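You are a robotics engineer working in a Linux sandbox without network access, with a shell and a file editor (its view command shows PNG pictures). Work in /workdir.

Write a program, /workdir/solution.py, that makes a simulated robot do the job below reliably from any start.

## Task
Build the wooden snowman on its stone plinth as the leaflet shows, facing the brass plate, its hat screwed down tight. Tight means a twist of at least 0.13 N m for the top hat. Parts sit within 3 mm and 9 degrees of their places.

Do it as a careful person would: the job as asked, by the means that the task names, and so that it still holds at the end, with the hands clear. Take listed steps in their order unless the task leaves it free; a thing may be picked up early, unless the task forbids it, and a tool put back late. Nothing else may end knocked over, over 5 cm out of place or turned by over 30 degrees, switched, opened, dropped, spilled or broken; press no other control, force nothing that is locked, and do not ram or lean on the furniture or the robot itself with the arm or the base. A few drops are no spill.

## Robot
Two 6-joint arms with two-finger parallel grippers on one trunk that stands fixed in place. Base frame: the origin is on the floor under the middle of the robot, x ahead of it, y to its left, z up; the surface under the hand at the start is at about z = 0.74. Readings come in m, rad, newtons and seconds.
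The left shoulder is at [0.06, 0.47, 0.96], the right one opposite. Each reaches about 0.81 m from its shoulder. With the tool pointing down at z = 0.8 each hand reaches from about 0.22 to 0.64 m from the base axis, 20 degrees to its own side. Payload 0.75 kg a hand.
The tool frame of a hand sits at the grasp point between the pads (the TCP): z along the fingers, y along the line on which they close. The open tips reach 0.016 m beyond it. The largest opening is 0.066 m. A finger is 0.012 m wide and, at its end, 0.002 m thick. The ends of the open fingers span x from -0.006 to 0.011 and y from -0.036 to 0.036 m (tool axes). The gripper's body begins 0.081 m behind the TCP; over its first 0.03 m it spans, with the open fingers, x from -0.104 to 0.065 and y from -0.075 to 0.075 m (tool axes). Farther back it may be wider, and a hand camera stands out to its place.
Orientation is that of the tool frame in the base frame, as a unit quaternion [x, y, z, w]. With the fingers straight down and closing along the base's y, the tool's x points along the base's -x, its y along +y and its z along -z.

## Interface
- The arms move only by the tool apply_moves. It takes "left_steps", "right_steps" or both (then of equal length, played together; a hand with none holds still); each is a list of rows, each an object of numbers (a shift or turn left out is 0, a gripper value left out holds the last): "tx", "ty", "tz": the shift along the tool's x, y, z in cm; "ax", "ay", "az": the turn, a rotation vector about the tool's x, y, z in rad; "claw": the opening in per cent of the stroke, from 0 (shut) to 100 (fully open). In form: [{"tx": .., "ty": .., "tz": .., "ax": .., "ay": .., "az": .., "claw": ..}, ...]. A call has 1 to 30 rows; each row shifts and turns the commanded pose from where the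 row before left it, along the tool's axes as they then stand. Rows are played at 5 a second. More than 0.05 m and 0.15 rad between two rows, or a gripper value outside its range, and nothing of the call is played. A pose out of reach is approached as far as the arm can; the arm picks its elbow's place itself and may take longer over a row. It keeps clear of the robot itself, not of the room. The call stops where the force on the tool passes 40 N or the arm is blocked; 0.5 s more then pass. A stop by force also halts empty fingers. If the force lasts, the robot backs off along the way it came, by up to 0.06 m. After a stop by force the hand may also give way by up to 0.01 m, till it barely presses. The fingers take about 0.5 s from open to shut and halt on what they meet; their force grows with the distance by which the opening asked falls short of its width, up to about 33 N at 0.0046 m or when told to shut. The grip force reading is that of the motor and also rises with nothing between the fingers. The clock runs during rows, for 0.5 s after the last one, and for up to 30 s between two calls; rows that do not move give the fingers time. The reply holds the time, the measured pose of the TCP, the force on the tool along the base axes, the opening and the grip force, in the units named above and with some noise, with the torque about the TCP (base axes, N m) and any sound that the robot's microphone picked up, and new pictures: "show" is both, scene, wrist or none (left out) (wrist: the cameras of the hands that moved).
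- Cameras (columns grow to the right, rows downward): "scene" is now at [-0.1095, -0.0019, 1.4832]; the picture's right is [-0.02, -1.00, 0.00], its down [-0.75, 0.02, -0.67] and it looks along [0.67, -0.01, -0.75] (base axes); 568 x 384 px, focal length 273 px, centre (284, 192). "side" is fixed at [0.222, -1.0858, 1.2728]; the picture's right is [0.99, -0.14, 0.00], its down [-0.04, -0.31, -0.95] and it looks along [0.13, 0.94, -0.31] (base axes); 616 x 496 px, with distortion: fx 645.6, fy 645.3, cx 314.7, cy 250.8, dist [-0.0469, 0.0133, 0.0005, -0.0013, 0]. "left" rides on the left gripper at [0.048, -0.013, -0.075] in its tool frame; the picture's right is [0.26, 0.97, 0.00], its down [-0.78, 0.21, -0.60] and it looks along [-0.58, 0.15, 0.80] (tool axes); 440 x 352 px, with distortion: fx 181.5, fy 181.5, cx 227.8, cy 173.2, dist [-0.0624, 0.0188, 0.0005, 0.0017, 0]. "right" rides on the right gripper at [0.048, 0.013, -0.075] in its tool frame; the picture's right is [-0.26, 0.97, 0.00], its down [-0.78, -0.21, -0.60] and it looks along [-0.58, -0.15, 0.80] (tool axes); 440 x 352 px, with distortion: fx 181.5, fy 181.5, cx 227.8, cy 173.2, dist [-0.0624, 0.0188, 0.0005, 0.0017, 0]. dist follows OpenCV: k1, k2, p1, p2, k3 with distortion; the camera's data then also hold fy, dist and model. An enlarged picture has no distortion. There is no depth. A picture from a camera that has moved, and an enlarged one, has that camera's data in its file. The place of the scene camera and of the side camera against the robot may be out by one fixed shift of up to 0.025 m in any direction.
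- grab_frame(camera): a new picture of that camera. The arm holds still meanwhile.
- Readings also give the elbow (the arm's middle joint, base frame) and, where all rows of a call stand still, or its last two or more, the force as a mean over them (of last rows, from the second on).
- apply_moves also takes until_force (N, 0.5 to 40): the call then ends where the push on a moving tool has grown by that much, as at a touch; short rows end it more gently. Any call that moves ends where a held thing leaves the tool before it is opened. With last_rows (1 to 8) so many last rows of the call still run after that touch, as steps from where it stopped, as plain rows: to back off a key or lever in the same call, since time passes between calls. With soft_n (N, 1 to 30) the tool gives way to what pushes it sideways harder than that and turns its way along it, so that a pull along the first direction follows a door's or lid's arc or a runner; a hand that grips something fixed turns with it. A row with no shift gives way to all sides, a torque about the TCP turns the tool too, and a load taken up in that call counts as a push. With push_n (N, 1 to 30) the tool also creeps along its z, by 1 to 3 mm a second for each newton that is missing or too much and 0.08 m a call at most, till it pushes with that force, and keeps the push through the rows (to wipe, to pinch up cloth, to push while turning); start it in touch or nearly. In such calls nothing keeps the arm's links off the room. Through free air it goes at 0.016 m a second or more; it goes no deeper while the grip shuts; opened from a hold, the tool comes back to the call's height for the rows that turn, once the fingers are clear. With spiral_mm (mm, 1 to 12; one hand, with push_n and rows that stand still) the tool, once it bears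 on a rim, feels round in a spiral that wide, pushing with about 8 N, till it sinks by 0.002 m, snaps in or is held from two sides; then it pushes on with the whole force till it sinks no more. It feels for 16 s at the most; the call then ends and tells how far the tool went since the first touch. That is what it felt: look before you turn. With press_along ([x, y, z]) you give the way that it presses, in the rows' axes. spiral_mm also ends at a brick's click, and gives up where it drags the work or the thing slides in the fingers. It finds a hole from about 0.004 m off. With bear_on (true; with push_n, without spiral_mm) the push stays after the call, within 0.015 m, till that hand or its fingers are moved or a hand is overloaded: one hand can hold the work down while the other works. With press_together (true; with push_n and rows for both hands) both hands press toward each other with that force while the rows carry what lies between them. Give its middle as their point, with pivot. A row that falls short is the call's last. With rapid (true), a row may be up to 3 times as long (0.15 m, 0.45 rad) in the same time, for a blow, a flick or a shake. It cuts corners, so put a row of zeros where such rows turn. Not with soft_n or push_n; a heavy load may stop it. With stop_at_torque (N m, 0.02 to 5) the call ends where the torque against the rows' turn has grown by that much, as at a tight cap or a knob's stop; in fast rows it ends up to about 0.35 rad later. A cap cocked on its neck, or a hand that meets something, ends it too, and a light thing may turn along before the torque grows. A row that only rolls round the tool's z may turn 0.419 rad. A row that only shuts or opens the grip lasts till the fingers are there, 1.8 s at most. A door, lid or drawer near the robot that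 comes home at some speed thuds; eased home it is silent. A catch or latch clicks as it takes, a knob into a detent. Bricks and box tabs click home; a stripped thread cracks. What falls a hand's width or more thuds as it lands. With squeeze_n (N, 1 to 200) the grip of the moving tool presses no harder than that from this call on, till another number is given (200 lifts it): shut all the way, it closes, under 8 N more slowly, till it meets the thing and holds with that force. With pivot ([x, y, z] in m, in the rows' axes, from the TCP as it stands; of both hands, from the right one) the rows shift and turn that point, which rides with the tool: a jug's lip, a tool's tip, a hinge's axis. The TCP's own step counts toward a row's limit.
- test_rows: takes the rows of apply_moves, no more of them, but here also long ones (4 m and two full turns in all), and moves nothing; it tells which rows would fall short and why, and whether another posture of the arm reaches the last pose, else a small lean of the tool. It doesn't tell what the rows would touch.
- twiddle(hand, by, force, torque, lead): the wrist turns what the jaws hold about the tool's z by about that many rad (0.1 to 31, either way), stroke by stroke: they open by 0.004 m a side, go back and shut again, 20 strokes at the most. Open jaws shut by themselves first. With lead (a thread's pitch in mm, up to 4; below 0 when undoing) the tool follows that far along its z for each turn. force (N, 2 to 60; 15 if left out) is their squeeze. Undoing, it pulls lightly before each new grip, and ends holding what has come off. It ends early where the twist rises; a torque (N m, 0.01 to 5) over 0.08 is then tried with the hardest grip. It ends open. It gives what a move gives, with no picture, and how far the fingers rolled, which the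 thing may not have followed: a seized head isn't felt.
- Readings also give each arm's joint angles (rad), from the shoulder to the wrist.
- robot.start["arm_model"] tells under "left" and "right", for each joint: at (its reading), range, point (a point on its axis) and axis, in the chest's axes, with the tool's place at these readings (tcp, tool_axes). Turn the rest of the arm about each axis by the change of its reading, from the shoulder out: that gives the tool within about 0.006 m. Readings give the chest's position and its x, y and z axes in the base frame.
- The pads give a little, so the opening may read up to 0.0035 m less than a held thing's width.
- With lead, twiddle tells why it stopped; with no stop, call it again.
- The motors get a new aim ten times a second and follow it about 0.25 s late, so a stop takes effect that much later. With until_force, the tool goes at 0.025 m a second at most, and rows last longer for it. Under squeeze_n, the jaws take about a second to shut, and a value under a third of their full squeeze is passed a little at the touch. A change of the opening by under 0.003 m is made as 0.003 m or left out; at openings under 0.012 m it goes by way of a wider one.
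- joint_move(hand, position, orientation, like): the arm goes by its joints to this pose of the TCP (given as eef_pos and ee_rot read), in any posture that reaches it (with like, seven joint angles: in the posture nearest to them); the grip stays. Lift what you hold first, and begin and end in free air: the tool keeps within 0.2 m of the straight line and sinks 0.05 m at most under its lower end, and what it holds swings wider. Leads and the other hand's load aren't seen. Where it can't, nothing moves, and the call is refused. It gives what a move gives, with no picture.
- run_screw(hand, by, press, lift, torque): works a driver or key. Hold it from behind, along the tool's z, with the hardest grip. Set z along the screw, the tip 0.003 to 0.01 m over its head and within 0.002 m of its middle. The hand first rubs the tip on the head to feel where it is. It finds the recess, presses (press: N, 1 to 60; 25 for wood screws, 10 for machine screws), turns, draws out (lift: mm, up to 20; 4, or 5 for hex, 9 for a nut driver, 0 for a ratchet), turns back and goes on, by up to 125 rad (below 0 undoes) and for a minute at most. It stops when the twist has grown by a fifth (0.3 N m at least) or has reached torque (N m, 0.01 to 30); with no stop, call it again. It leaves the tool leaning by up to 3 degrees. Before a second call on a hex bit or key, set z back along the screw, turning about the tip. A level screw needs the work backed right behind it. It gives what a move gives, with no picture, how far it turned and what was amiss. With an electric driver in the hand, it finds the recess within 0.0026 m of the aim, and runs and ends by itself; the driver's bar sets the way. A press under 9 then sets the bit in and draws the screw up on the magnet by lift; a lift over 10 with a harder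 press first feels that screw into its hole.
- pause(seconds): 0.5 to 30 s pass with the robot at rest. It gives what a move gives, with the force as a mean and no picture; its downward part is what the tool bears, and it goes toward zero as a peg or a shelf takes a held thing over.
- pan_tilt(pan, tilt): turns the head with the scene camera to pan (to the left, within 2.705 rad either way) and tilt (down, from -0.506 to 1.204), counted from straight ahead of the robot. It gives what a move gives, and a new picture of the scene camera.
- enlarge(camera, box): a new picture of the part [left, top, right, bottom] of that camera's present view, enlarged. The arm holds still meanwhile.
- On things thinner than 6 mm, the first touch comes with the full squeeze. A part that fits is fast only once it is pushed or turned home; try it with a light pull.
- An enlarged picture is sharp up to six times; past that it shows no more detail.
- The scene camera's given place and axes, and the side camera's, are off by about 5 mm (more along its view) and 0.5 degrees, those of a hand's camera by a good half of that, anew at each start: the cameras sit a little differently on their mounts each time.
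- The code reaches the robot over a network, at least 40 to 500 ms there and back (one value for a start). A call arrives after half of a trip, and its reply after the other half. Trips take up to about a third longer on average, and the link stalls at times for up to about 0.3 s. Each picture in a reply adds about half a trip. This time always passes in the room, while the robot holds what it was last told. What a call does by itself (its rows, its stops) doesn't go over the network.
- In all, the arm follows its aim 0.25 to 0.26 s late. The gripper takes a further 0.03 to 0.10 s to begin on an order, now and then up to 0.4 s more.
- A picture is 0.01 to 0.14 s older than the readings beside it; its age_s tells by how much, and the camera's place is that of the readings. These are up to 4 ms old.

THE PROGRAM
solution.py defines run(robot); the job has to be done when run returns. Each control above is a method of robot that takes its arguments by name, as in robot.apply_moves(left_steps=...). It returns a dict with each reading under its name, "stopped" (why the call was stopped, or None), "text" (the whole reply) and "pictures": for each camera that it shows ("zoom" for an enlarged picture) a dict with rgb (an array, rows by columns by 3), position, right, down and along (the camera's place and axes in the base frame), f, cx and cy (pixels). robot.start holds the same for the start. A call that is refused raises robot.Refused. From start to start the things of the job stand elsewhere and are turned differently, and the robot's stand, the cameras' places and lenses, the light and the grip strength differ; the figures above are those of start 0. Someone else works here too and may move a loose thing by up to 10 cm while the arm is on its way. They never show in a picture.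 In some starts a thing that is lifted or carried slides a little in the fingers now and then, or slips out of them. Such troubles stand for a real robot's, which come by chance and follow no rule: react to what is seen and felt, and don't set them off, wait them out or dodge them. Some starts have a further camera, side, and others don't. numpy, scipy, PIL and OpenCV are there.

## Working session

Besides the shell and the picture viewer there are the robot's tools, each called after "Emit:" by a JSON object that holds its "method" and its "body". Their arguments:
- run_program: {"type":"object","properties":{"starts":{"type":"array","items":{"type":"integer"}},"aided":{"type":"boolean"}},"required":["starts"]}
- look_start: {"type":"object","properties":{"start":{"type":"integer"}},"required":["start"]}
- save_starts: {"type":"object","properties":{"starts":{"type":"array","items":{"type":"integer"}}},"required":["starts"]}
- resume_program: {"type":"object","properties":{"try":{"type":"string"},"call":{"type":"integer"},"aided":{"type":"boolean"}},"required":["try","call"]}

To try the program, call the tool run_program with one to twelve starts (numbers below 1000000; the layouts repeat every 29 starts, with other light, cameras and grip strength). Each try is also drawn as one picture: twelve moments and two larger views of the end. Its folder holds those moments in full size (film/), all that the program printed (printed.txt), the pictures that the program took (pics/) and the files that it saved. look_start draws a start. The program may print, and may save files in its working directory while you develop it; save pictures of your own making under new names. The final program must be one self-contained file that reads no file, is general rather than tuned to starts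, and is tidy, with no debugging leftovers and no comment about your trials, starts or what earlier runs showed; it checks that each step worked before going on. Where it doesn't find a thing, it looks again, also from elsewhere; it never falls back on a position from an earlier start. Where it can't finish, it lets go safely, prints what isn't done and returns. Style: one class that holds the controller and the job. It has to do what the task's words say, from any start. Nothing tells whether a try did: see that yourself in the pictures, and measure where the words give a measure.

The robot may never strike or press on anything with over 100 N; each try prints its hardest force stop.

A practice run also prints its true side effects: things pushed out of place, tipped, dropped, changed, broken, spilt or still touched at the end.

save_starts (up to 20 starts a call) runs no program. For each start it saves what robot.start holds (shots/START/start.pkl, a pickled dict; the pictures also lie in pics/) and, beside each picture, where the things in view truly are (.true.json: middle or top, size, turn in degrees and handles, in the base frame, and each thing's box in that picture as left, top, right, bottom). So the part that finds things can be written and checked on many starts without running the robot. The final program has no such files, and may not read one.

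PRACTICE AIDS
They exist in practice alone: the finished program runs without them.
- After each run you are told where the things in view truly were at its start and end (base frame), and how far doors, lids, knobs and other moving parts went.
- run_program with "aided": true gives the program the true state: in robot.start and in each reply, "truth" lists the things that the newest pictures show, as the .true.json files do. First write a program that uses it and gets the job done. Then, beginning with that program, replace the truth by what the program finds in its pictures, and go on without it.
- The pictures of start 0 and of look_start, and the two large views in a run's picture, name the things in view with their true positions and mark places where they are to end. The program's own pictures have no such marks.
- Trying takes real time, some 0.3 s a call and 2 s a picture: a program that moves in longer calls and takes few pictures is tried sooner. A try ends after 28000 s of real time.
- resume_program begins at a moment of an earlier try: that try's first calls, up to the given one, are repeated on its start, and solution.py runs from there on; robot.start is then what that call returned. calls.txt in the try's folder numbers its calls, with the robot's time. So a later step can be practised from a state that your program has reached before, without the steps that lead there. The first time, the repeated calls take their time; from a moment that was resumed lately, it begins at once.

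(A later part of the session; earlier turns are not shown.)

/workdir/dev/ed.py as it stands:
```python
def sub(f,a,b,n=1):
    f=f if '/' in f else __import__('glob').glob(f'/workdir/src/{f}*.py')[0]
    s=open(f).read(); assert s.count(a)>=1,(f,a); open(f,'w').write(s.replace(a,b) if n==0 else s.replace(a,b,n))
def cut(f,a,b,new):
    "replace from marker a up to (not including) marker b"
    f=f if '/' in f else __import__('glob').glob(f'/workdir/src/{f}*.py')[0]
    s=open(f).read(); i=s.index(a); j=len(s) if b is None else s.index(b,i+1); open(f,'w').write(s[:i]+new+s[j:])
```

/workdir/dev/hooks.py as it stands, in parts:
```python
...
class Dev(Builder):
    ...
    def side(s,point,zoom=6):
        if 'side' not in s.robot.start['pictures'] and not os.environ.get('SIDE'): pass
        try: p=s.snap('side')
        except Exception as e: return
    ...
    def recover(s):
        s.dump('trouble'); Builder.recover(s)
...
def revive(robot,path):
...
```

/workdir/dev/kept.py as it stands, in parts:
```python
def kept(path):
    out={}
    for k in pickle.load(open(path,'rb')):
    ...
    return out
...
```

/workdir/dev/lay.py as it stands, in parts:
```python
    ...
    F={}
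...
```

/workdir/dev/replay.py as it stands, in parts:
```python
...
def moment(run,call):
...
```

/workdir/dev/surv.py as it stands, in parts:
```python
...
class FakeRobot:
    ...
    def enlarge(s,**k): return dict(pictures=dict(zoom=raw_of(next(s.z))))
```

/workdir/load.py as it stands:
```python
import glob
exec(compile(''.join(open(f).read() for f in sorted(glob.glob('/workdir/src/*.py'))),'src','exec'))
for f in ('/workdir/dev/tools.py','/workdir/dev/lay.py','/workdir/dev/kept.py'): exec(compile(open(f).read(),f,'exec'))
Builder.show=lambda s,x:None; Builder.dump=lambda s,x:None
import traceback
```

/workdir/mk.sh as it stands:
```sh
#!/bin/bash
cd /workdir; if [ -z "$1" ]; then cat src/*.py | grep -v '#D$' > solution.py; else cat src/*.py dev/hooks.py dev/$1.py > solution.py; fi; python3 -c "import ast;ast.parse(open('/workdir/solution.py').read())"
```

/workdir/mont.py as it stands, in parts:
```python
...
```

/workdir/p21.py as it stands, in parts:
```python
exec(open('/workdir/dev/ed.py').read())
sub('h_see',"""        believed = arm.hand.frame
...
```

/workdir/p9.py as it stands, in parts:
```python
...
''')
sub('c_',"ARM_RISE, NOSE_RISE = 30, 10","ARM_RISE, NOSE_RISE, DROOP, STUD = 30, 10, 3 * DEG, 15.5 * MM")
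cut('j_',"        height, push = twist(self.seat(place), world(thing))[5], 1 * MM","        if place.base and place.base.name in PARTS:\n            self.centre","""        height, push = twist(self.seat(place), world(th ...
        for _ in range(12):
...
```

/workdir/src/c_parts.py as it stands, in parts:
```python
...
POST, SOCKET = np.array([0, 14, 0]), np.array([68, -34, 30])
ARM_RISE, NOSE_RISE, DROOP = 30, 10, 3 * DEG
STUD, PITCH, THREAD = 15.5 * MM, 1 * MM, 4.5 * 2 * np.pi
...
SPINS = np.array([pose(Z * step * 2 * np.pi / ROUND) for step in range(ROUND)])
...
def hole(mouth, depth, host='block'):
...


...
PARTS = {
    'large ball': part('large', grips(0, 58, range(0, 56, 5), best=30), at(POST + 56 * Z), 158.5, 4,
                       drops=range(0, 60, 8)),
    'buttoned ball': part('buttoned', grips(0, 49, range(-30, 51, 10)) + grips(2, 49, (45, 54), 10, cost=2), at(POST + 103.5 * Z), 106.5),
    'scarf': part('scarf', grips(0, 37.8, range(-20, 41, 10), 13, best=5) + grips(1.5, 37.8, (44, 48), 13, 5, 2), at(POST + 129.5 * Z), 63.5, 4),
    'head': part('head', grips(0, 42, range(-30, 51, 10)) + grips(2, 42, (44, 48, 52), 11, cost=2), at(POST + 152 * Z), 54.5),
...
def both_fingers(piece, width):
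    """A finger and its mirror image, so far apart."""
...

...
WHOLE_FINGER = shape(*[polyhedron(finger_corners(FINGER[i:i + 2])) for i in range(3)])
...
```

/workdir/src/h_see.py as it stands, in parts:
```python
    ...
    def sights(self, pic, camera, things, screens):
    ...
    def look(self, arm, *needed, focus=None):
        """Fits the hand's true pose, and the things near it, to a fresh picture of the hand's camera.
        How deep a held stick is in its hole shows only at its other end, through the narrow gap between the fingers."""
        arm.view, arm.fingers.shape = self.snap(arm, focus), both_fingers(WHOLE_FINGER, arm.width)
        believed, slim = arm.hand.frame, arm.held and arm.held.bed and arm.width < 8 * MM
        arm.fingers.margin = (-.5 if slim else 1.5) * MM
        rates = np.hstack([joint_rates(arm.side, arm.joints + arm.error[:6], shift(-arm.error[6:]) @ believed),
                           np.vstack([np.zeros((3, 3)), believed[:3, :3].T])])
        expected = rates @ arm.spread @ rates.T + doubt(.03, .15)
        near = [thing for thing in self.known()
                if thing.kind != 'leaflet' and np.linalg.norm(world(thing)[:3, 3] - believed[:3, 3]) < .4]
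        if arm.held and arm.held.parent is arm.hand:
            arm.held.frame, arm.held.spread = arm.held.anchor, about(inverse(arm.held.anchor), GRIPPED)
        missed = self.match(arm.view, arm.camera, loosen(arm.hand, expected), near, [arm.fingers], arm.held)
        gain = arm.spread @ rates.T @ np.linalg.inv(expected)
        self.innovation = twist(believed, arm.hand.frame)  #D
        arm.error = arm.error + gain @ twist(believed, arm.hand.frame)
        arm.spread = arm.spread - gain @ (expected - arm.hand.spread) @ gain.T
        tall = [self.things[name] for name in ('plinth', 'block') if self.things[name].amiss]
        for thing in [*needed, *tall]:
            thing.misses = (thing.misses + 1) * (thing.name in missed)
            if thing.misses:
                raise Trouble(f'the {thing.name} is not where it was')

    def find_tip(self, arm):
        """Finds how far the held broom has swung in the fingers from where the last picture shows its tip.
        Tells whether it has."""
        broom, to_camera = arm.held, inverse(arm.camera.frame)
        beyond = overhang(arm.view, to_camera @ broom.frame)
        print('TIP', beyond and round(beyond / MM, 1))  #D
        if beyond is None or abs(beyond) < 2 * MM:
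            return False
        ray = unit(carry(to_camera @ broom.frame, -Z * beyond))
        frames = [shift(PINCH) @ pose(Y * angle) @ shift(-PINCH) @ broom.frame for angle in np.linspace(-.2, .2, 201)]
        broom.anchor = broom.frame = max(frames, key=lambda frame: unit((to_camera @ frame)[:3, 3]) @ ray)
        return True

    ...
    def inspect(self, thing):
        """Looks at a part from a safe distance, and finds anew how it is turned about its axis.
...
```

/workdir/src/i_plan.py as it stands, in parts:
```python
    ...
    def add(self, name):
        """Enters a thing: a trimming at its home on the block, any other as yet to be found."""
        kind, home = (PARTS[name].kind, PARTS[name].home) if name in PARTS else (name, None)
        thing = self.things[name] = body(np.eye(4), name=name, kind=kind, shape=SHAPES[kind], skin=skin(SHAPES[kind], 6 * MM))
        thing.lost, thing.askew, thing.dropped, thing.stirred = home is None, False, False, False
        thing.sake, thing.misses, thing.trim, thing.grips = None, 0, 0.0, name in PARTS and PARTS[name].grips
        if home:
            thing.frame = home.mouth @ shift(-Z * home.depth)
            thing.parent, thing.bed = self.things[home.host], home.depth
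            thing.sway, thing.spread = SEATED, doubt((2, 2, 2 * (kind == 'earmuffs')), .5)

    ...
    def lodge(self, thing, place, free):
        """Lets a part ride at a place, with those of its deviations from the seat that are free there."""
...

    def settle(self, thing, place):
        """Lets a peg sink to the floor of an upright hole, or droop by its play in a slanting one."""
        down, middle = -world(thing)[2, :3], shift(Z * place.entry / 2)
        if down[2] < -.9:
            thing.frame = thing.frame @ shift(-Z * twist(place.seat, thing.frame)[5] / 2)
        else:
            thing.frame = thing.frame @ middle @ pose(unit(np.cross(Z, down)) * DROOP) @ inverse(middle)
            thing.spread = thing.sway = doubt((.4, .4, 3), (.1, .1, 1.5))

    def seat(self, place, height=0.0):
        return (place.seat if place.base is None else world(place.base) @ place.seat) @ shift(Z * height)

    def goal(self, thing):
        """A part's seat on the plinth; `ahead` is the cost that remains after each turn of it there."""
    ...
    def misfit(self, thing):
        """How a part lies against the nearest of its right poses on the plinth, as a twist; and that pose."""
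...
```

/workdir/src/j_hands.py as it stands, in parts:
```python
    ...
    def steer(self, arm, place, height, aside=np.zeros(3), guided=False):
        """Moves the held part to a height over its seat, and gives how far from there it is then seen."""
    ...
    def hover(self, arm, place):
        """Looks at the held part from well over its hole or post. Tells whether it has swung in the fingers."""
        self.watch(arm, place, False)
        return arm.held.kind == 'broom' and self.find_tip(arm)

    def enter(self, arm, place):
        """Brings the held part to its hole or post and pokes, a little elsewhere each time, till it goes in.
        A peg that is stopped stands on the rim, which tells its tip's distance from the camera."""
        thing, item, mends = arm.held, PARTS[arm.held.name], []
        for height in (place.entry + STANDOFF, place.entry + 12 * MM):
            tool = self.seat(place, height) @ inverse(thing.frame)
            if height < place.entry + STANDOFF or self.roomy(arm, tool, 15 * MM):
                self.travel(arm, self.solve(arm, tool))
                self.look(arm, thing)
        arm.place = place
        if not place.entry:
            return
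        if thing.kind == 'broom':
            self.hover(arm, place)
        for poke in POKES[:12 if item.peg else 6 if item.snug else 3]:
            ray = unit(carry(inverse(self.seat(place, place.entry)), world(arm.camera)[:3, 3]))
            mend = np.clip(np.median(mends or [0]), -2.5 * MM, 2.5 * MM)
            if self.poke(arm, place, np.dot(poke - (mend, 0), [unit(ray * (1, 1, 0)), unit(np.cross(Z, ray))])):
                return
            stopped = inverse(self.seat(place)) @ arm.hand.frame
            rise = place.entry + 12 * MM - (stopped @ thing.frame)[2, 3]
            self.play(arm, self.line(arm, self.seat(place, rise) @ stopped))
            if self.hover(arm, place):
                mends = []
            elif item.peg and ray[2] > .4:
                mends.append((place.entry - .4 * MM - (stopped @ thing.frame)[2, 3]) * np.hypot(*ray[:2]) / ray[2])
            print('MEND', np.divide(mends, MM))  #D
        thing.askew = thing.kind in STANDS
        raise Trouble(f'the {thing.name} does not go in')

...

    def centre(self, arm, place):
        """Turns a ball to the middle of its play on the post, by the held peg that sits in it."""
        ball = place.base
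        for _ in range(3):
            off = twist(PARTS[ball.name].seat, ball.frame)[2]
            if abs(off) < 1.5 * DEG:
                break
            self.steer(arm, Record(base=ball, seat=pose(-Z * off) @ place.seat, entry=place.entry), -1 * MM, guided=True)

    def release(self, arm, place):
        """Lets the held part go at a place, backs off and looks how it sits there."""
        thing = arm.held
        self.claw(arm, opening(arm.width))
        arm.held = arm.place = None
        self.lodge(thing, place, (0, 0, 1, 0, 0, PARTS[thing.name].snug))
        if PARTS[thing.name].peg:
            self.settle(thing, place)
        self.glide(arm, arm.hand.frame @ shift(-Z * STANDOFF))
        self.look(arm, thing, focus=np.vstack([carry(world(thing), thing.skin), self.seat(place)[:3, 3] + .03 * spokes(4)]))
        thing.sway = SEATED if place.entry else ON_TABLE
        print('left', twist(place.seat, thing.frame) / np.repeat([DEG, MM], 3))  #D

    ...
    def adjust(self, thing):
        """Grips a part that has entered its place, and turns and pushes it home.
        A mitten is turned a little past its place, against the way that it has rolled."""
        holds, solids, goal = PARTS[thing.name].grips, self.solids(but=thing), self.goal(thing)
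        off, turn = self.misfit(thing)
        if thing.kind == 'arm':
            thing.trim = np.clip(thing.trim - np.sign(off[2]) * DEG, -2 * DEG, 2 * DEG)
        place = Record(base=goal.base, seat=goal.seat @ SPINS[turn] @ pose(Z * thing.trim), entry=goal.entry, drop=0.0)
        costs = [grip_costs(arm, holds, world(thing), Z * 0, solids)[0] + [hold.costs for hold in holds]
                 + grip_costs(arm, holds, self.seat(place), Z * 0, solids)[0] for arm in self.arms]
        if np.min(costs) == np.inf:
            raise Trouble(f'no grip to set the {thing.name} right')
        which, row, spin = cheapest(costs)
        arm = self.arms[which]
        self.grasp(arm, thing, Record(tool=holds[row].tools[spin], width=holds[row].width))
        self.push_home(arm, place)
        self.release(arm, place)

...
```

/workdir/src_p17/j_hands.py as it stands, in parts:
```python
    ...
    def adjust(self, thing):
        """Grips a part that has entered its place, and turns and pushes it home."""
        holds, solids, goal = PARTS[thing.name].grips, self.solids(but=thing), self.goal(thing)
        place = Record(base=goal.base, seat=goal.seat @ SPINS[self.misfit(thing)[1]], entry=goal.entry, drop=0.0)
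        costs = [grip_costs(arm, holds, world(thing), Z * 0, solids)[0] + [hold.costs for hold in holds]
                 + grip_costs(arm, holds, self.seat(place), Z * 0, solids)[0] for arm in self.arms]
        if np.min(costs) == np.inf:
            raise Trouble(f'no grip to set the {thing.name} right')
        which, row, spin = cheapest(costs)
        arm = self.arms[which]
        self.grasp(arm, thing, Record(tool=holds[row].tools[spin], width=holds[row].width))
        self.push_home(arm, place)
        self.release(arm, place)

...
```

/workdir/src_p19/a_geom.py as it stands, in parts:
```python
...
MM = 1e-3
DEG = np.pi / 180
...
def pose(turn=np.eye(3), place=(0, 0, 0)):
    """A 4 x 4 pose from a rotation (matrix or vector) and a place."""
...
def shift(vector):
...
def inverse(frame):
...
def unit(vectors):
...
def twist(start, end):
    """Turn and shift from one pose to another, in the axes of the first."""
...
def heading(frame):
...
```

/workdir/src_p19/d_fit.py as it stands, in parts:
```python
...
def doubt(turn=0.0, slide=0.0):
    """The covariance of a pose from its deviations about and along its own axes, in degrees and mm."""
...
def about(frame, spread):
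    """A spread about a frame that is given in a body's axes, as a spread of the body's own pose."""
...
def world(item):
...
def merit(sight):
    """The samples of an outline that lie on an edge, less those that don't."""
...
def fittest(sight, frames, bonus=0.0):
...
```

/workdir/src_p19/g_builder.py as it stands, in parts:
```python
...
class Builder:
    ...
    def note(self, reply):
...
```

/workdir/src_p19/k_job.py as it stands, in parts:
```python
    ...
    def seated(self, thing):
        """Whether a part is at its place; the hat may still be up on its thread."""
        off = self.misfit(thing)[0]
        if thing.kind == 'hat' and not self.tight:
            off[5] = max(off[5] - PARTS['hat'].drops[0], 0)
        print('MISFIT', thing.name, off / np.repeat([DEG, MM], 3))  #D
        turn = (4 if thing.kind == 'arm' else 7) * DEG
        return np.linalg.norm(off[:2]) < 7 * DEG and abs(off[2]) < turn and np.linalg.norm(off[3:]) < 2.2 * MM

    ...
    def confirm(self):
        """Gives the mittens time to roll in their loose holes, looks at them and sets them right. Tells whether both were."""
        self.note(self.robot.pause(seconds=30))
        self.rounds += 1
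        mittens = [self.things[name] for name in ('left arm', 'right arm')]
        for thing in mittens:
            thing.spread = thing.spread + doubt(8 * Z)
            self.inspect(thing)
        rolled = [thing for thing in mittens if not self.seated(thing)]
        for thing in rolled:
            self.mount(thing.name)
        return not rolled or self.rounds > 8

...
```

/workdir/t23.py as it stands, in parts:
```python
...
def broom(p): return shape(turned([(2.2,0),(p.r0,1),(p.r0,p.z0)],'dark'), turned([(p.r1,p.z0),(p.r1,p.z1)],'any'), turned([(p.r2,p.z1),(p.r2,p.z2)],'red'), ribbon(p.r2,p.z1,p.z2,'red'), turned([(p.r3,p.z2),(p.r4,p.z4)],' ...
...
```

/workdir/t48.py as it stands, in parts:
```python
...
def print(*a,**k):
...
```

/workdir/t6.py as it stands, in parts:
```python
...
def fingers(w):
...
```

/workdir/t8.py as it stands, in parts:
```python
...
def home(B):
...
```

View /workdir/m.png

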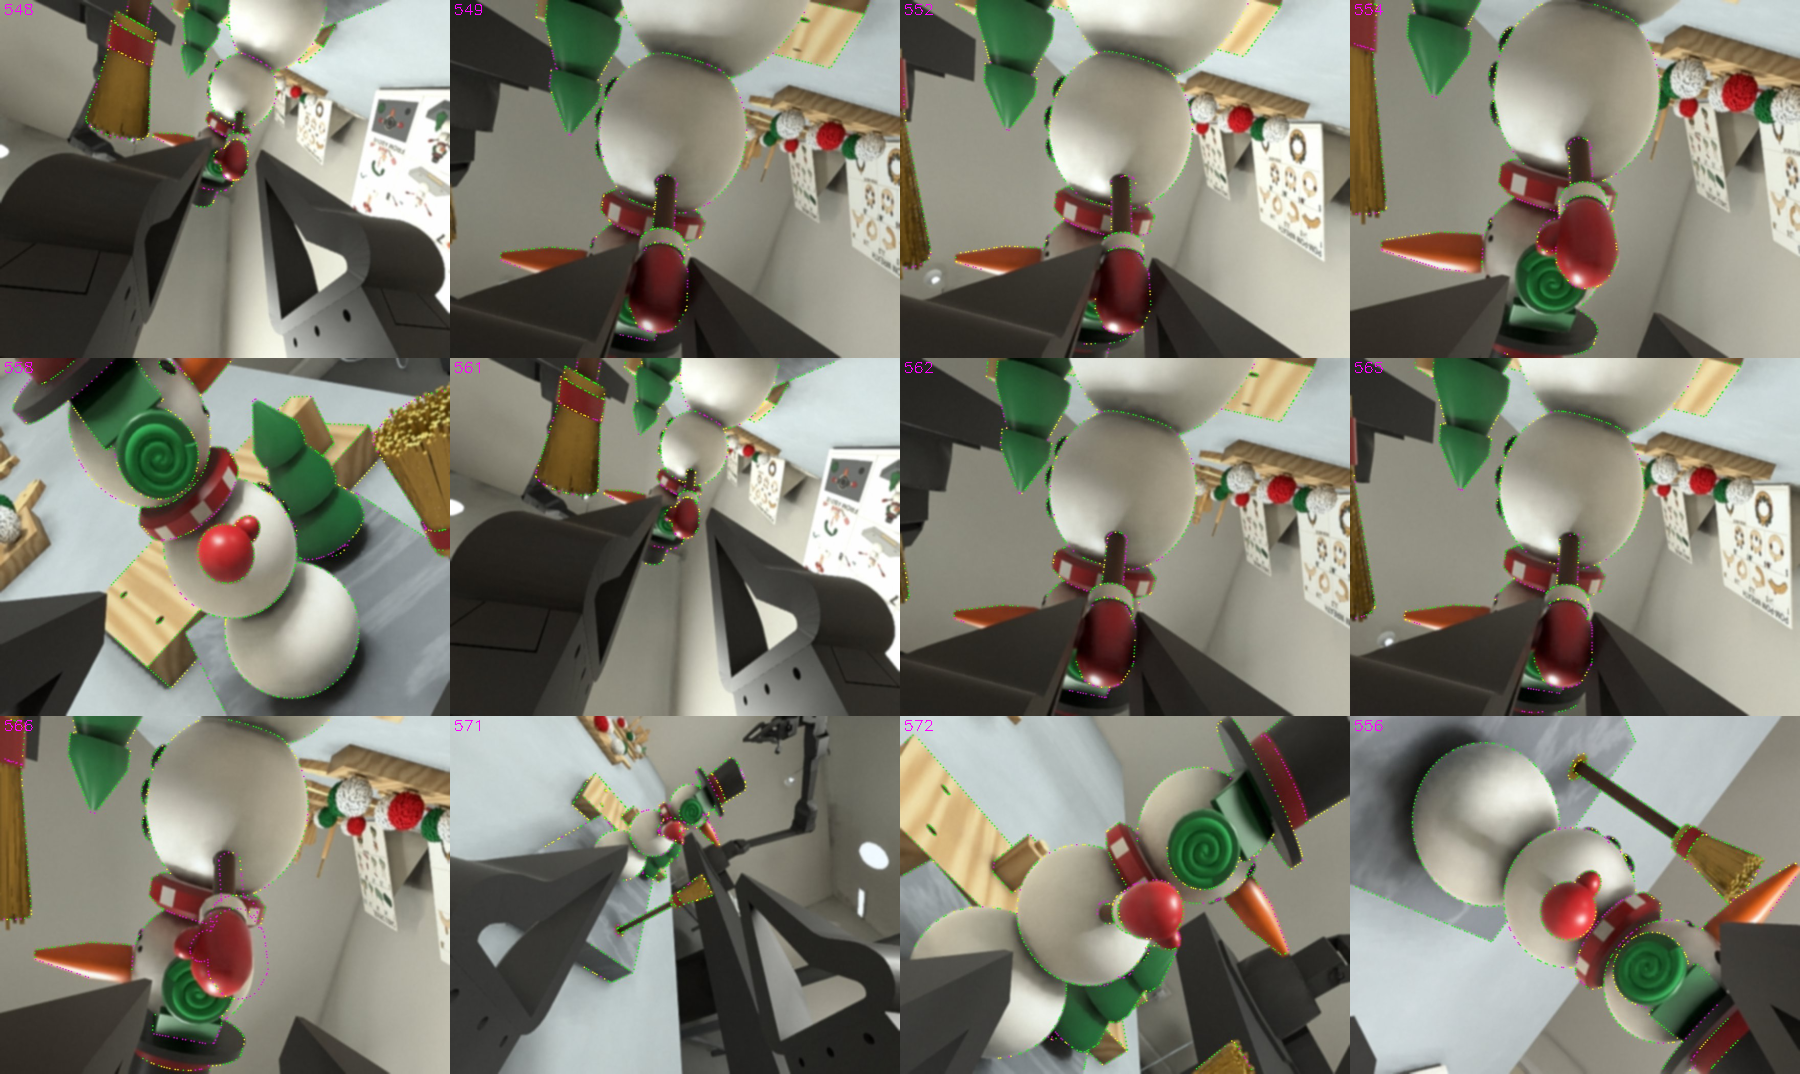

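```bash
cd /workdir && awk '/===== (left|right) arm/{p=1} /===== (earmuffs|hat|broom|tree|large)/{p=0} p' runs/046_start40/log.txt | grep -e ===== -e ^steer -e "^left" -e ^inspect -e ^width | cut -c1-100 | head -70
```

```text
===== left arm c 658 t 0
===== right arm c 658 t 0
inspect left arm [-0.07 -0.08  0.75  0.08 -0.19  0.22] 1.1495030675110378
inspect right arm [ 0.31 -0.18 -4.58 -0.07 -0.29  0.03] 1.1001316717291518
===== right arm c 669 t 0
width 0.014 0.014
steer -1.0 [-0.62  0.75  0.18  0.04  0.04  0.86] [0. 0.] -2.2
steer -1.0 [-0.46  0.59  0.   -0.04  0.5   0.87] [0. 0.] -2.6
steer -1.0 [-0.26 -0.2  -0.16 -0.09  0.52  0.81] [0. 0.] -3.1
steer -1.0 [-0.64  0.96 -0.39 -0.06  0.64  0.95] [0. 0.] -2.6
left [ 0.31 -2.87  0.69  0.35 -0.03 -0.05]
inspect left arm [ 0.44  0.15  2.68  0.16 -0.24  0.18] 1.0174880615845967
inspect right arm [ 0.36 -0.61  7.96 -0.09 -0.18  0.42] 0.9827335506388019
===== left arm c 709 t 0
width 0.0138 0.014
steer -1.0 [-0.21  0.23  0.42  0.02  0.02  0.62] [0. 0.] -0.2
left [-0.33  3.16  0.45 -0.33  0.01  0.81]
===== right arm c 725 t 0
width 0.0135 0.014
steer -1.0 [ 0.62 -0.22 -0.5  -0.06  0.27  0.27] [0. 0.] -1.0
left [ 0.11 -3.01  0.58  0.36  0.01  0.31]
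inspect left arm [-0.05  0.02 -0.41  0.3  -0.05  0.56] 1.0650150811260086
inspect right arm [ 0.15 -0.18  0.84 -0.13 -0.36  0.32] 0.9910476019609742
===== left arm c 1342 t 0
width 0.0138 0.014
steer -1.0 [-2.16 -2.2   0.29 -0.13  0.06  0.85] [0. 0.] -0.6
left [-0.82  3.6   2.34 -0.25  0.04  1.42]
===== right arm c 1359 t 0
width 0.014 0.014
steer -1.0 [ 0.33  0.05  0.3   0.   -0.01  0.43] [0. 0.] -1.0
left [ 0.31 -3.   -0.76  0.34  0.01  0.17]
inspect left arm [-1.15 -0.17  1.79  0.16  0.11 -0.01] 1.1624186072658413
inspect right arm [-0.51 -0.29 -2.72 -0.12 -0.13  0.31] 0.941773624281387
===== right arm c 1391 t 0
width 0.0138 0.014
steer -1.0 [-0.32 -0.07 -0.22  0.01  0.    1.13] [0. 0.] -2.3
steer -3.0 [-1.4   0.3   0.35  0.1  -0.28  1.16] [0. 0.] -3.1
steer -1.0 [-0.22 -0.08  0.14  0.    0.01  1.94] [0. 0.] -4.2
steer -1.0 [-0.98  1.33  0.02 -0.02  0.27  1.32] [0. 0.] -4.3
steer -1.0 [ 0.12  0.09 -0.02  0.    0.02  1.53] [0. 0.] -5.3
left [ 1.47 -2.54  3.05  0.41 -0.16 -0.57]
inspect left arm [-3.08  0.08  4.36  0.18  0.46  0.38] 1.0990359778730803
inspect right arm [-0.2  -0.83  7.53 -0.12 -0.11  0.64] 0.9347939907120157
===== left arm c 1427 t 0
width 0.0138 0.014
steer -1.0 [-1.17 -1.32 -0.22 -0.01  0.22  0.66] [0. 0.] -2.7
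steer -1.0 [-0.93 -0.44 -0.37 -0.2  -0.14  0.54] [0. 0.] -2.6
steer -1.0 [-0.86 -0.57 -0.05 -0.1  -0.04  0.56] [0. 0.] -2.6
steer -1.0 [-0.38 -1.25  0.32 -0.08  0.05  0.56] [0. 0.] -2.6
left [-1.53  3.76  1.98 -0.19  0.06  1.61]
===== right arm c 1450 t 0
width 0.0138 0.014
steer -1.0 [-1.47  0.58  0.2   0.11 -0.26  0.34] [0. 0.] -3.1
steer -1.0 [ 0.09  0.34  0.1   0.02 -0.01  1.94] [0. 0.] -4.1
steer -1.0 [-0.19  0.15  0.21  0.01  0.    1.67] [0. 0.] -6.1
steer -1.0 [-2.66  1.79 -0.07 -0.02  0.19  0.96] [0. 0.] -6.0
left [ 0.82 -2.6   3.58  0.31 -0.07 -0.61]
inspect left arm [-2.09 -0.6   1.09  0.26  0.33 -0.12] 1.1761902603338676
inspect right arm [-1.1  -0.64  7.74 -0.16 -0.    0.64] 0.9222131260235608
===== right arm c 1490 t 0
width 0.0135 0.014
steer -1.0 [-0.15  0.07  0.1   0.01 -0.01  0.44] [0. 0.] -2.8
steer -1.0 [-0.01  0.09 -0.13  0.    0.01  0.67] [0. 0.] -4.3
steer -1.0 [ 0.23  0.39 -0.03 -0.04  0.19  0.56] [0. 0.] -5.1
steer -1.0 [ 0.05 -0.03  0.   -0.01  0.03  0.67] [0. 0.] -6.1
inspect left arm [-3.78 -0.04  2.33  0.18  0.61  0.37] 1.2559445957640127
inspect right arm [ 3.27 -0.76  0.36 -0.19 -0.41  4.26] 1.2981573477544897
===== right arm c 1538 t 0
width 0.014 0.014
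steer -1.0 [ 0.14 -0.24  0.2  -0.   -0.    2.02] [0. 0.] -4.2
```

```bash
cd /workdir && n=$(grep -n "===== broom c 979" runs/046_start40/log.txt | cut -d: -f1); tail -n +$n runs/046_start40/log.txt | grep -v "joints off" | sed -e 's/block:[0-9/.]* //; s/largeb:[0-9/.]* //; s/\(scarf\|nose\|earmuf\|tree\|leftar\|righta\|button\|hat\|head\):[0-9/.]* //g' | cut -c1-130 | head -52
```

```text
===== broom c 979 t 0
  REPLY 982 apply_moves right joints allow a turn about the tool's z of: [2.967, -2.967] | stops so far: 1, the hardest at 40 N
  [357 c984] plinth:81/0.90 broom:61/0.93 [ 0.08  0.17 -0.09  0.15  0.18 -0.38]
inspect broom [ 0.32  0.02 -0.01 -0.19 -0.01 -0.07] 6.843379552855503
PLAN broom 0.6578043046180225 right 59.99999999999999 0.0058
  [358 c989] plinth:35/0.89 broom:108/0.96 [-0.17  0.23  0.06 -0.49  0.34  0.39]
approach [ 0.19  0.27 -0.03  2.16 -3.76 -0.73]
  [359 c991] plinth:22/0.91 broom:136/0.98 [-0.5   0.16 -0.18 -0.54  3.67  1.05]
  [360 c993] plinth:27/0.93 broom:156/0.97 [ 0.    0.01  0.07 -0.01 -0.35  0.03]
  [361 c995] plinth:24/0.96 broom:160/0.94 [ 0.01 -0.03 -0.07 -0.12 -0.2  -0.09]
  [362 c997] plinth:24/1.00 broom:156/0.97 [ 0.02 -0.02  0.02  0.04  0.01 -0.14]
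take off 3 [-0.8   0.11 -0.32] [ 0.76  0.22 -0.3 ]
width 0.005 0.0058
  [363 c1000] plinth:25/0.84 broom:149/0.91 [-0.01  0.   -0.01  0.1   0.02  0.02]
draw 0.004 [-0.3  -0.1   0.36 -0.03 -0.02  5.01] [ 0.   -0.   -0.04 -0.15 -0.09 -0.01]
  [364 c1002] plinth:25/0.80 broom:96/0.95 [ 0.01 -0.03 -0.02 -0.54 -0.13 -0.1 ]
draw 0.009000000000000001 [ 0.13  0.03  0.03 -0.46  1.03 10.58] [-0.    0.    0.01  0.35 -0.12  0.04]
  [365 c1005] plinth:67/0.94 broom:113/0.97 [-0.02  0.04 -0.    0.31  0.17  0.1 ]
in hand [-0.31  0.05 -0.01 -0.   -0.4  -0.15] 0.0047
PLACE 0 23 0.6341163408382358
  [366 c1008] plinth:36/0.92 broom:93/0.78 [ 0.   -0.02  0.02  0.16 -0.    0.16]
      refind broom 62.2 62.2 [-0.22 -0.28  0.11 -0.03 -0.54] False
  [367 c1010] plinth:80/0.97 broom:97/0.81 [ 0.16 -0.1   0.44 -3.16 -2.67  1.33]
  [368 c1011] plinth:78/0.96 broom:97/0.82 [-0.24 -0.07 -0.22  0.41  0.61 -0.72]
TIP 5.7
      refind broom 32.1 40.0 [ 0.45  0.69 -0.81  0.57 -0.03] False
  [369 c1013] plinth:78/0.87 broom:90/0.62 [-0.03  0.   -0.02  0.12  0.02 -0.09]
steer 22.0 [ 0.41  0.5   0.02 -1.42  1.73 24.81] [0. 0.] -95.8
      refind broom 48.5 50.3 [-0.08  0.02  0.01 -0.1  -0.46] False
  [370 c1015] plinth:75/0.87 broom:96/0.77 [-0.06 -0.01  0.01 -0.32 -0.11 -0.01]
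steer 21.0 [ 0.43  0.22  0.1  -0.5   1.75 21.91] [0. 0.] -95.8
  [371 c1017] plinth:75/0.85 broom:96/0.82 [-0.04  0.01  0.02 -0.02  0.03  0.03]
steer 20.5 [ 0.09 -0.05 -0.09 -0.42  1.39 22.  ] [0. 0.] -95.8
  [372 c1019] plinth:73/0.88 broom:96/0.78 [-0.02  0.    0.03 -0.1  -0.07  0.09]
steer 20.0 [ 0.06 -0.04  0.   -0.52  0.71 22.02] [0. 0.] -95.8
  [373 c1021] plinth:73/0.86 broom:95/0.78 [-0.02  0.01  0.01  0.14  0.03 -0.03]
steer 20.0 [ 0.06  0.   -0.05 -0.48  0.75 21.99] [0. 0.] -95.8
  [374 c1023] plinth:74/0.88 broom:95/0.76 [-0.01  0.    0.01 -0.05 -0.03 -0.04]
steer 20.0 [ 0.23  0.06 -0.05 -0.36  0.63 22.  ] [0. 0.] -95.8
  [375 c1025] plinth:73/0.89 broom:97/0.82 [-0.02  0.01  0.    0.01  0.06 -0.05]
steer 19.2 [ 0.18  0.2  -0.1  -0.68  0.68 21.88] [0. 0.] -95.8
      refind broom 58.5 59.2 [ 0.3   0.35 -0.5   0.45 -0.29] False
  [376 c1027] plinth:54/1.00 broom:96/0.85 [-0.02 -0.    0.01 -0.12  0.03 -0.08]
TIP 0.2
MEND [-5.82]
      refind broom 63.1 63.7 [ 0.26  0.32 -0.3   0.26 -0.08] False
  [377 c1029] plinth:70/0.90 broom:91/0.87 [ 0.04 -0.07 -0.01 -0.35 -0.28  0.08]
steer 22.0 [ 0.1   0.27 -0.02 -0.18  1.07 21.72] [ 1.55 -1.96] -95.8
      refind broom 70.7 72.0 [ 0.36  0.45 -0.35  0.28 -0.1 ] False
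  [378 c1031] plinth:74/0.91 broom:99/0.88 [-0.03  0.04  0.02  0.42  0.22 -0.  ]
steer 21.0 [ 0.59  0.77  0.05 -0.79  1.33 21.56] [ 1.55 -1.96] -95.8
  [379 c1033] plinth:72/0.83 broom:98/0.88 [-0.    0.    0.02 -0.04 -0.09  0.01]
```

```bash
cd /workdir && python3 mont.py 3 600 runs/046_start40/ov/{364,365,366,368,369,375}.jpg
```

```text
(no output)
```

View /workdir/m.png

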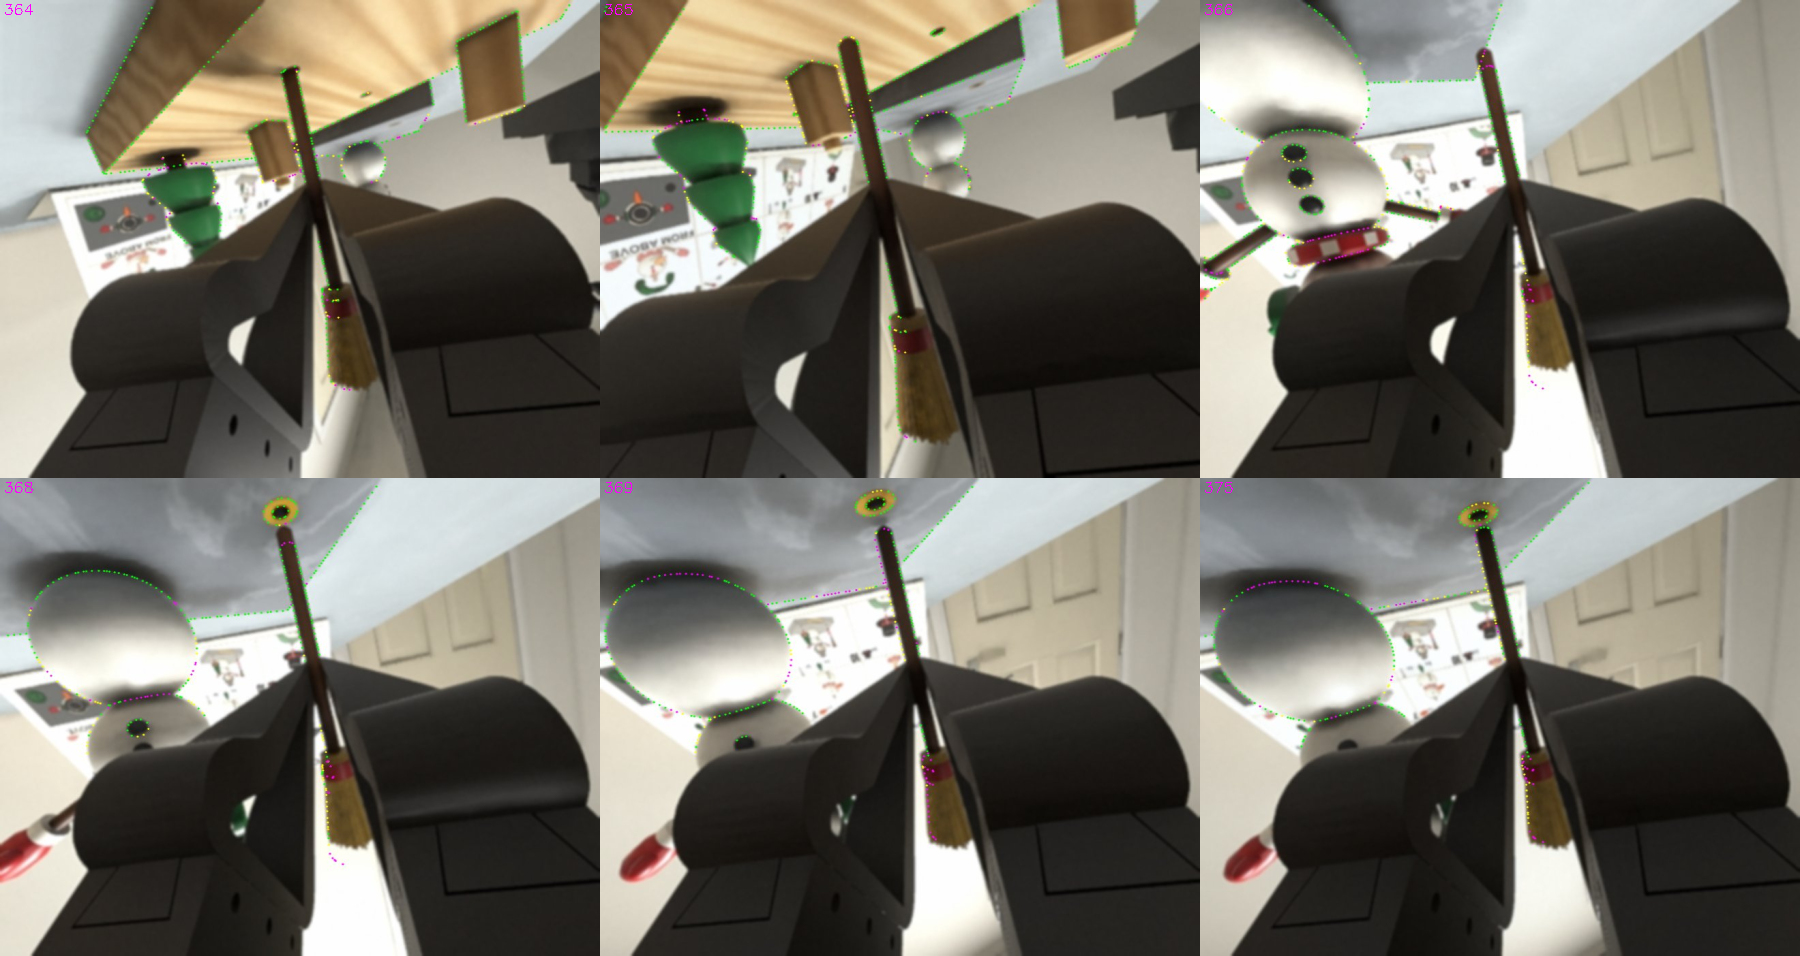

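```bash
cd /workdir && cat > t49.py <<'EOF'
exec(open('load.py').read()); exec(open('dev/replay.py').read())
for c in (1008,1010,1011):
  for m in (1.5,-.5):
    b,arm=moment('046_start40',c); t=b.things['broom']
    arm.fingers.shape=both_fingers(WHOLE_FINGER,arm.width); arm.fingers.margin=m*MM
    s=b.sights(b.pic,arm.camera,[t],[arm.fingers])[0]; f=t.frame=t.anchor; r=[]
    for d in range(2,-10,-1):
        t.frame=f@shift(Z*d*MM); r.append(merit(s))
    print(c,m,np.round(r))
EOF
python3 t49.py; grep -h "^TIP" runs/0[34]*/log.txt | awk '{v=$2<0?-$2:$2; if (v>=2) print}' | tr '\n' ' '; grep -c "^TIP [-]*[2-9]\.\|^TIP [-]*[1-9][0-9]\." runs/0[34]*/log.txt | grep -v ":0"
```

```text
1008 1.5 [49. 52. 55. 60. 61. 64. 59. 62. 66. 54. 53. 57.]
1008 -0.5 [59. 64. 65. 69. 71. 75. 71. 84. 91. 70. 72. 74.]
1010 1.5 [49. 52. 55. 61. 61. 63. 58. 62. 65. 53. 51. 54.]
1010 -0.5 [59. 65. 65. 70. 71. 73. 70. 83. 89. 69. 70. 70.]
1011 1.5 [55. 58. 62. 65. 69. 69. 68. 76. 64. 59. 63. 59.]
1011 -0.5 [ 69.  70.  72.  76.  80.  82.  85. 106.  84.  78.  79.  73.]
TIP 2.4 TIP None TIP None TIP None TIP None TIP None TIP None TIP None TIP None TIP None TIP None TIP None TIP None TIP None TIP None TIP None TIP None TIP None TIP None TIP None TIP None TIP 11.7 TIP 5.7 runs/039_start30/log.txt:1
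runs/045_start42/log.txt:1
runs/046_start40/log.txt:1
```

```bash
cd /workdir && cat > p22.py <<'EOF'
exec(open('/workdir/dev/ed.py').read())
sub('h_see',"""        believed, slim = arm.hand.frame, arm.held and arm.held.bed and arm.width < 8 * MM
        arm.fingers.margin = (-.5 if slim else 1.5) * MM
""","""        believed, arm.fingers.margin = arm.hand.frame, (-.5 if arm.held and arm.width < 8 * MM else 1.5) * MM
""")
sub('h_see',"How deep a held stick is in its hole shows only at its other end, through the narrow gap between the fingers.","The far end of a held stick shows only through the narrow gap between the fingers.")
sub('h_see','''"""Finds how far the held broom has swung in the fingers from where the last picture shows its tip.''','''"""Finds how far the held broom has swung or slid in the fingers from where the last picture shows its tip.''')
sub('h_see',"""        broom.anchor = broom.frame = max(frames, key=lambda frame: unit((to_camera @ frame)[:3, 3]) @ ray)
""","""        swung = max(frames, key=lambda frame: unit((to_camera @ frame)[:3, 3]) @ ray)
        sight = self.sights(arm.view, arm.camera, [broom], [arm.fingers])[0]
        broom.anchor = broom.frame = fittest(sight, [swung, broom.frame @ shift(-Z * beyond)])
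        print('   swung', broom.frame is swung)  #D
""")
sub('j_',"Tells whether it has swung in the fingers.","Tells whether it has moved in the fingers.")
sub('j_',"mend = np.clip(np.median(mends or [0]), -2.5 * MM, 2.5 * MM)","mend = np.clip(np.median(mends or [0]), *np.multiply((-2.5, 2.5), (len(mends) if thing.kind == 'broom' else 1) * MM))")
cut('j_',"    def centre(self","    def release(self",'''    def centre(self, arm, place):
        """Brings a held peg to its true place, which turns its ball toward the middle of its play on the post.
        A mitten would roll across its loose hole, so it is left against one side, and rolled a little toward it."""
        ball, middle, mitten = place.base, shift(Z * place.entry / 2), arm.held.kind == 'arm'
        off, up = twist(PARTS[ball.name].seat, ball.frame)[2], unit(place.seat[2, :3] * (1, 1, 0))
        bias = mitten * (np.sign(off) * (ROLL * Z - PLAY * up) + PLAY * np.cross(up, Z))
        for share in (.5, 1) if mitten or abs(off) > 1.5 * DEG else ():
            seat = ball.frame @ pose(-Z * off * share) @ place.seat @ middle @ pose(bias * share) @ inverse(middle)
            self.steer(arm, Record(base=ball.parent, seat=seat, entry=place.entry), 0)
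        turn = off if mitten else off - np.clip(off, -PLAY, PLAY)
        print('CENTRE', off / DEG)  #D
        ball.frame, ball.spread = ball.frame @ pose(-Z * turn), ball.spread + doubt(Z)

''')
sub('j_',"""        self.lodge(thing, place, (0, 0, 1, 0, 0, PARTS[thing.name].snug))
        if PARTS[thing.name].peg:
            self.settle(thing, place)
""","""        tilt = twist(self.seat(place), world(thing))[:3]
        self.lodge(thing, place, (0, 0, 1, 0, 0, PARTS[thing.name].snug))
        if PARTS[thing.name].peg:
            self.settle(thing, place, tilt)
""")
cut('i_',"    def settle(self","    def seat(self",'''    def settle(self, thing, place, tilt):
        """Lets a peg sink to the floor of an upright hole. In a slanting one it droops, and keeps its tilt to the side."""
        up, middle = world(thing)[2, :3], shift(Z * place.entry / 2)
        if up[2] > .9:
            thing.frame = thing.frame @ shift(-Z * twist(place.seat, thing.frame)[5] / 2)
        else:
            up = unit(up * (1, 1, 0))
            thing.frame = thing.frame @ middle @ pose(np.cross(up, Z) * DROOP + up * np.clip(tilt @ up, -PLAY, PLAY)) @ inverse(middle)
            thing.spread = thing.sway = about(middle, doubt(np.abs(up) + (.4, .4, 3), (.1, .1, 1.5)))

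''')
sub('c_',"ARM_RISE, NOSE_RISE, DROOP = 30, 10, 3 * DEG","ARM_RISE, NOSE_RISE = 30, 10\nDROOP, PLAY, ROLL = 3 * DEG, 2.4 * DEG, 2 * DEG")
sub('j_',''' and turns and pushes it home.
        A mitten is turned a little past its place, against the way that it has rolled."""''',''' and turns and pushes it home."""''')
sub('j_',"""        off, turn = self.misfit(thing)
        if thing.kind == 'arm':
            thing.trim = np.clip(thing.trim - np.sign(off[2]) * DEG, -2 * DEG, 2 * DEG)
        place = Record(base=goal.base, seat=goal.seat @ SPINS[turn] @ pose(Z * thing.trim), entry=goal.entry, drop=0.0)
""","""        place = Record(base=goal.base, seat=goal.seat @ SPINS[self.misfit(thing)[1]], entry=goal.entry, drop=0.0)
""")
sub('i_',"thing.sake, thing.misses, thing.trim, thing.grips = None, 0, 0.0, name in PARTS and PARTS[name].grips","thing.sake, thing.misses, thing.grips = None, 0, name in PARTS and PARTS[name].grips")
sub('k_',"turn = (4 if thing.kind == 'arm' else 7) * DEG","turn = (5 if thing.kind == 'arm' else 7) * DEG")
sub('k_','''        """Gives the mittens time to roll in their loose holes, looks at them and sets them right. Tells whether both were."""
        self.note(self.robot.pause(seconds=30))
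''','''        """Looks whether the mittens have rolled in their loose holes, and sets them right. Tells whether both were."""
''')
EOF
python3 p22.py && ls runs/046_start40/*.pkl && cat > dev/e15.py <<'EOF'
def run(robot):
    b=revive(robot,glob.glob('/workdir/runs/046_start40/state_tree_c*.pkl')[0])
    def truth():
        r=b.robot.enlarge(camera='scene',box=[200,90,380,230]); T=r.get('truth') or []
        T=T['things'] if isinstance(T,dict) else T
        ball=[x['yaw'] for x in T if x['name'][:6]=='button'][0]; out=[f'ball {ball}']
        for n in ('left arm','right arm'):
            m=min([x for x in T if x['name']=='mitten arm'],key=lambda x:np.linalg.norm(np.array(x['centre'])-world(b.things[n])[:3,3]))
            out.append(f"{n[0]} {(m['yaw']+96+180)%360-180} {m['centre']}")
        return ' '.join(out)
    for k in range(4):
        for n in ('right arm','left arm'):
            t=b.things[n]
            try:
                t.spread=t.spread+doubt(8*Z); b.inspect(t); print('TRIAL',n,'before',b.misfit(t)[0]/np.repeat([DEG,MM],3),round(heading(t.parent.frame)/DEG,1),truth())
                b.adjust(t); print('TRIAL',n,'after ',b.misfit(t)[0]/np.repeat([DEG,MM],3),round(heading(t.parent.frame)/DEG,1),truth())
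            except Trouble as e:
                print('TRIAL failed',e); b.recover()
            except Exception: print(traceback.format_exc()); return
EOF
./mk.sh e15
```

```text
runs/046_start40/state_broom_c1264.pkl
runs/046_start40/state_buttoned_ball_c658.pkl
runs/046_start40/state_earmuffs_c758.pkl
runs/046_start40/state_end_c1577.pkl
runs/046_start40/state_hat_c979.pkl
runs/046_start40/state_head_c658.pkl
runs/046_start40/state_large_ball_c658.pkl
runs/046_start40/state_left_arm_c658.pkl
runs/046_start40/state_nose_c658.pkl
runs/046_start40/state_right_arm_c758.pkl
runs/046_start40/state_scarf_c658.pkl
runs/046_start40/state_tree_c1330.pkl
runs/046_start40/state_trouble_c1177.pkl
runs/046_start40/state_trouble_c1291.pkl
runs/046_start40/state_trouble_c1510.pkl
runs/046_start40/state_trouble_c1561.pkl
runs/046_start40/state_trouble_c642.pkl
runs/046_start40/state_trouble_c772.pkl
```

```bash
cd /workdir && sed -i "s#glob.glob('/workdir/runs/046_start40/state_tree_c\*.pkl')\[0\])#'/workdir/runs/043_start42/state_trouble_c490.pkl'); b.recover()#; s/m\['yaw'\]+96+180/m['yaw']-179+180/; s/box=\[200,90,380,230\]/box=[230,100,450,260]/" dev/e15.py && ./mk.sh e15
```

```text
(no output)
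```

Emit:
{"method": "resume_program", "body": {"try": "043_start42", "call": 490, "aided": true}}

```text
start 42: the program ran to its end; ended at 1163 s after 221 calls; force stops 0; side effects: none; picture: runs/047_start42/film.png
truly, at the start (base frame, m): stone plinth middle [0.366, -0.08, 0.834], turned 179.0 degrees; large snowball middle [0.318, 0.103, 0.766], turned 33.0 degrees; buttoned snowball middle [0.431, 0.08, 0.762], turned -127.0 degrees; snowman head middle [0.368, 0.198, 0.758], turned -70.0 degrees; scarf ring middle [0.524, 0.134, 0.744], turned -11.0 degrees; earmuff band middle [0.447, -0.309, 0.783], turned -76.0 degrees; carrot nose middle [0.312, -0.306, 0.788], turned -76.0 degrees; mitten arm middle [0.389, -0.287, 0.784], turned -76.0 degrees; mitten arm middle [0.406, -0.355, 0.784], turned -76.0 degrees; toy broom middle [0.49, -0.264, 0.806], turned -76.0 degrees; tall fir tree middle [0.508, -0.331, 0.798], turned -76.0 degrees; top hat middle [0.522, -0.015, 0.756], turned -54.0 degrees; trimmings block middle [0.422, -0.315, 0.771], turned -76.0 degrees; leaflet middle [0.676, -0.057, 0.873], turned -89.0 degrees; big white pom-pom middle [0.53, -0.657, 0.778], turned -90.0 degrees; big red pom-pom middle [0.595, -0.657, 0.778], turned -90.0 degrees
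truly, at the end (base frame, m): stone plinth middle [0.366, -0.08, 0.834], turned 179.0 degrees; large snowball middle [0.367, -0.094, 0.798], turned 89.0 degrees; buttoned snowball middle [0.366, -0.094, 0.846], turned 178.0 degrees; snowman head middle [0.366, -0.094, 0.894], turned 179.0 degrees; scarf ring middle [0.366, -0.094, 0.871], turned -91.0 degrees; earmuff band middle [0.359, 0.125, 0.751], turned -91.0 degrees; carrot nose middle [0.367, -0.062, 0.899], turned 178.0 degrees; mitten arm middle [0.405, -0.096, 0.866], turned 175.0 degrees; mitten arm middle [0.328, -0.094, 0.866], turned -174.0 degrees; toy broom middle [0.485, -0.264, 0.806], turned -76.0 degrees; tall fir tree middle [0.505, -0.33, 0.798], turned -76.0 degrees; top hat middle [0.522, -0.015, 0.756], turned -54.0 degrees; trimmings block middle [0.419, -0.316, 0.771], turned -76.0 degrees; leaflet middle [0.676, -0.057, 0.873], turned -89.0 degrees
```

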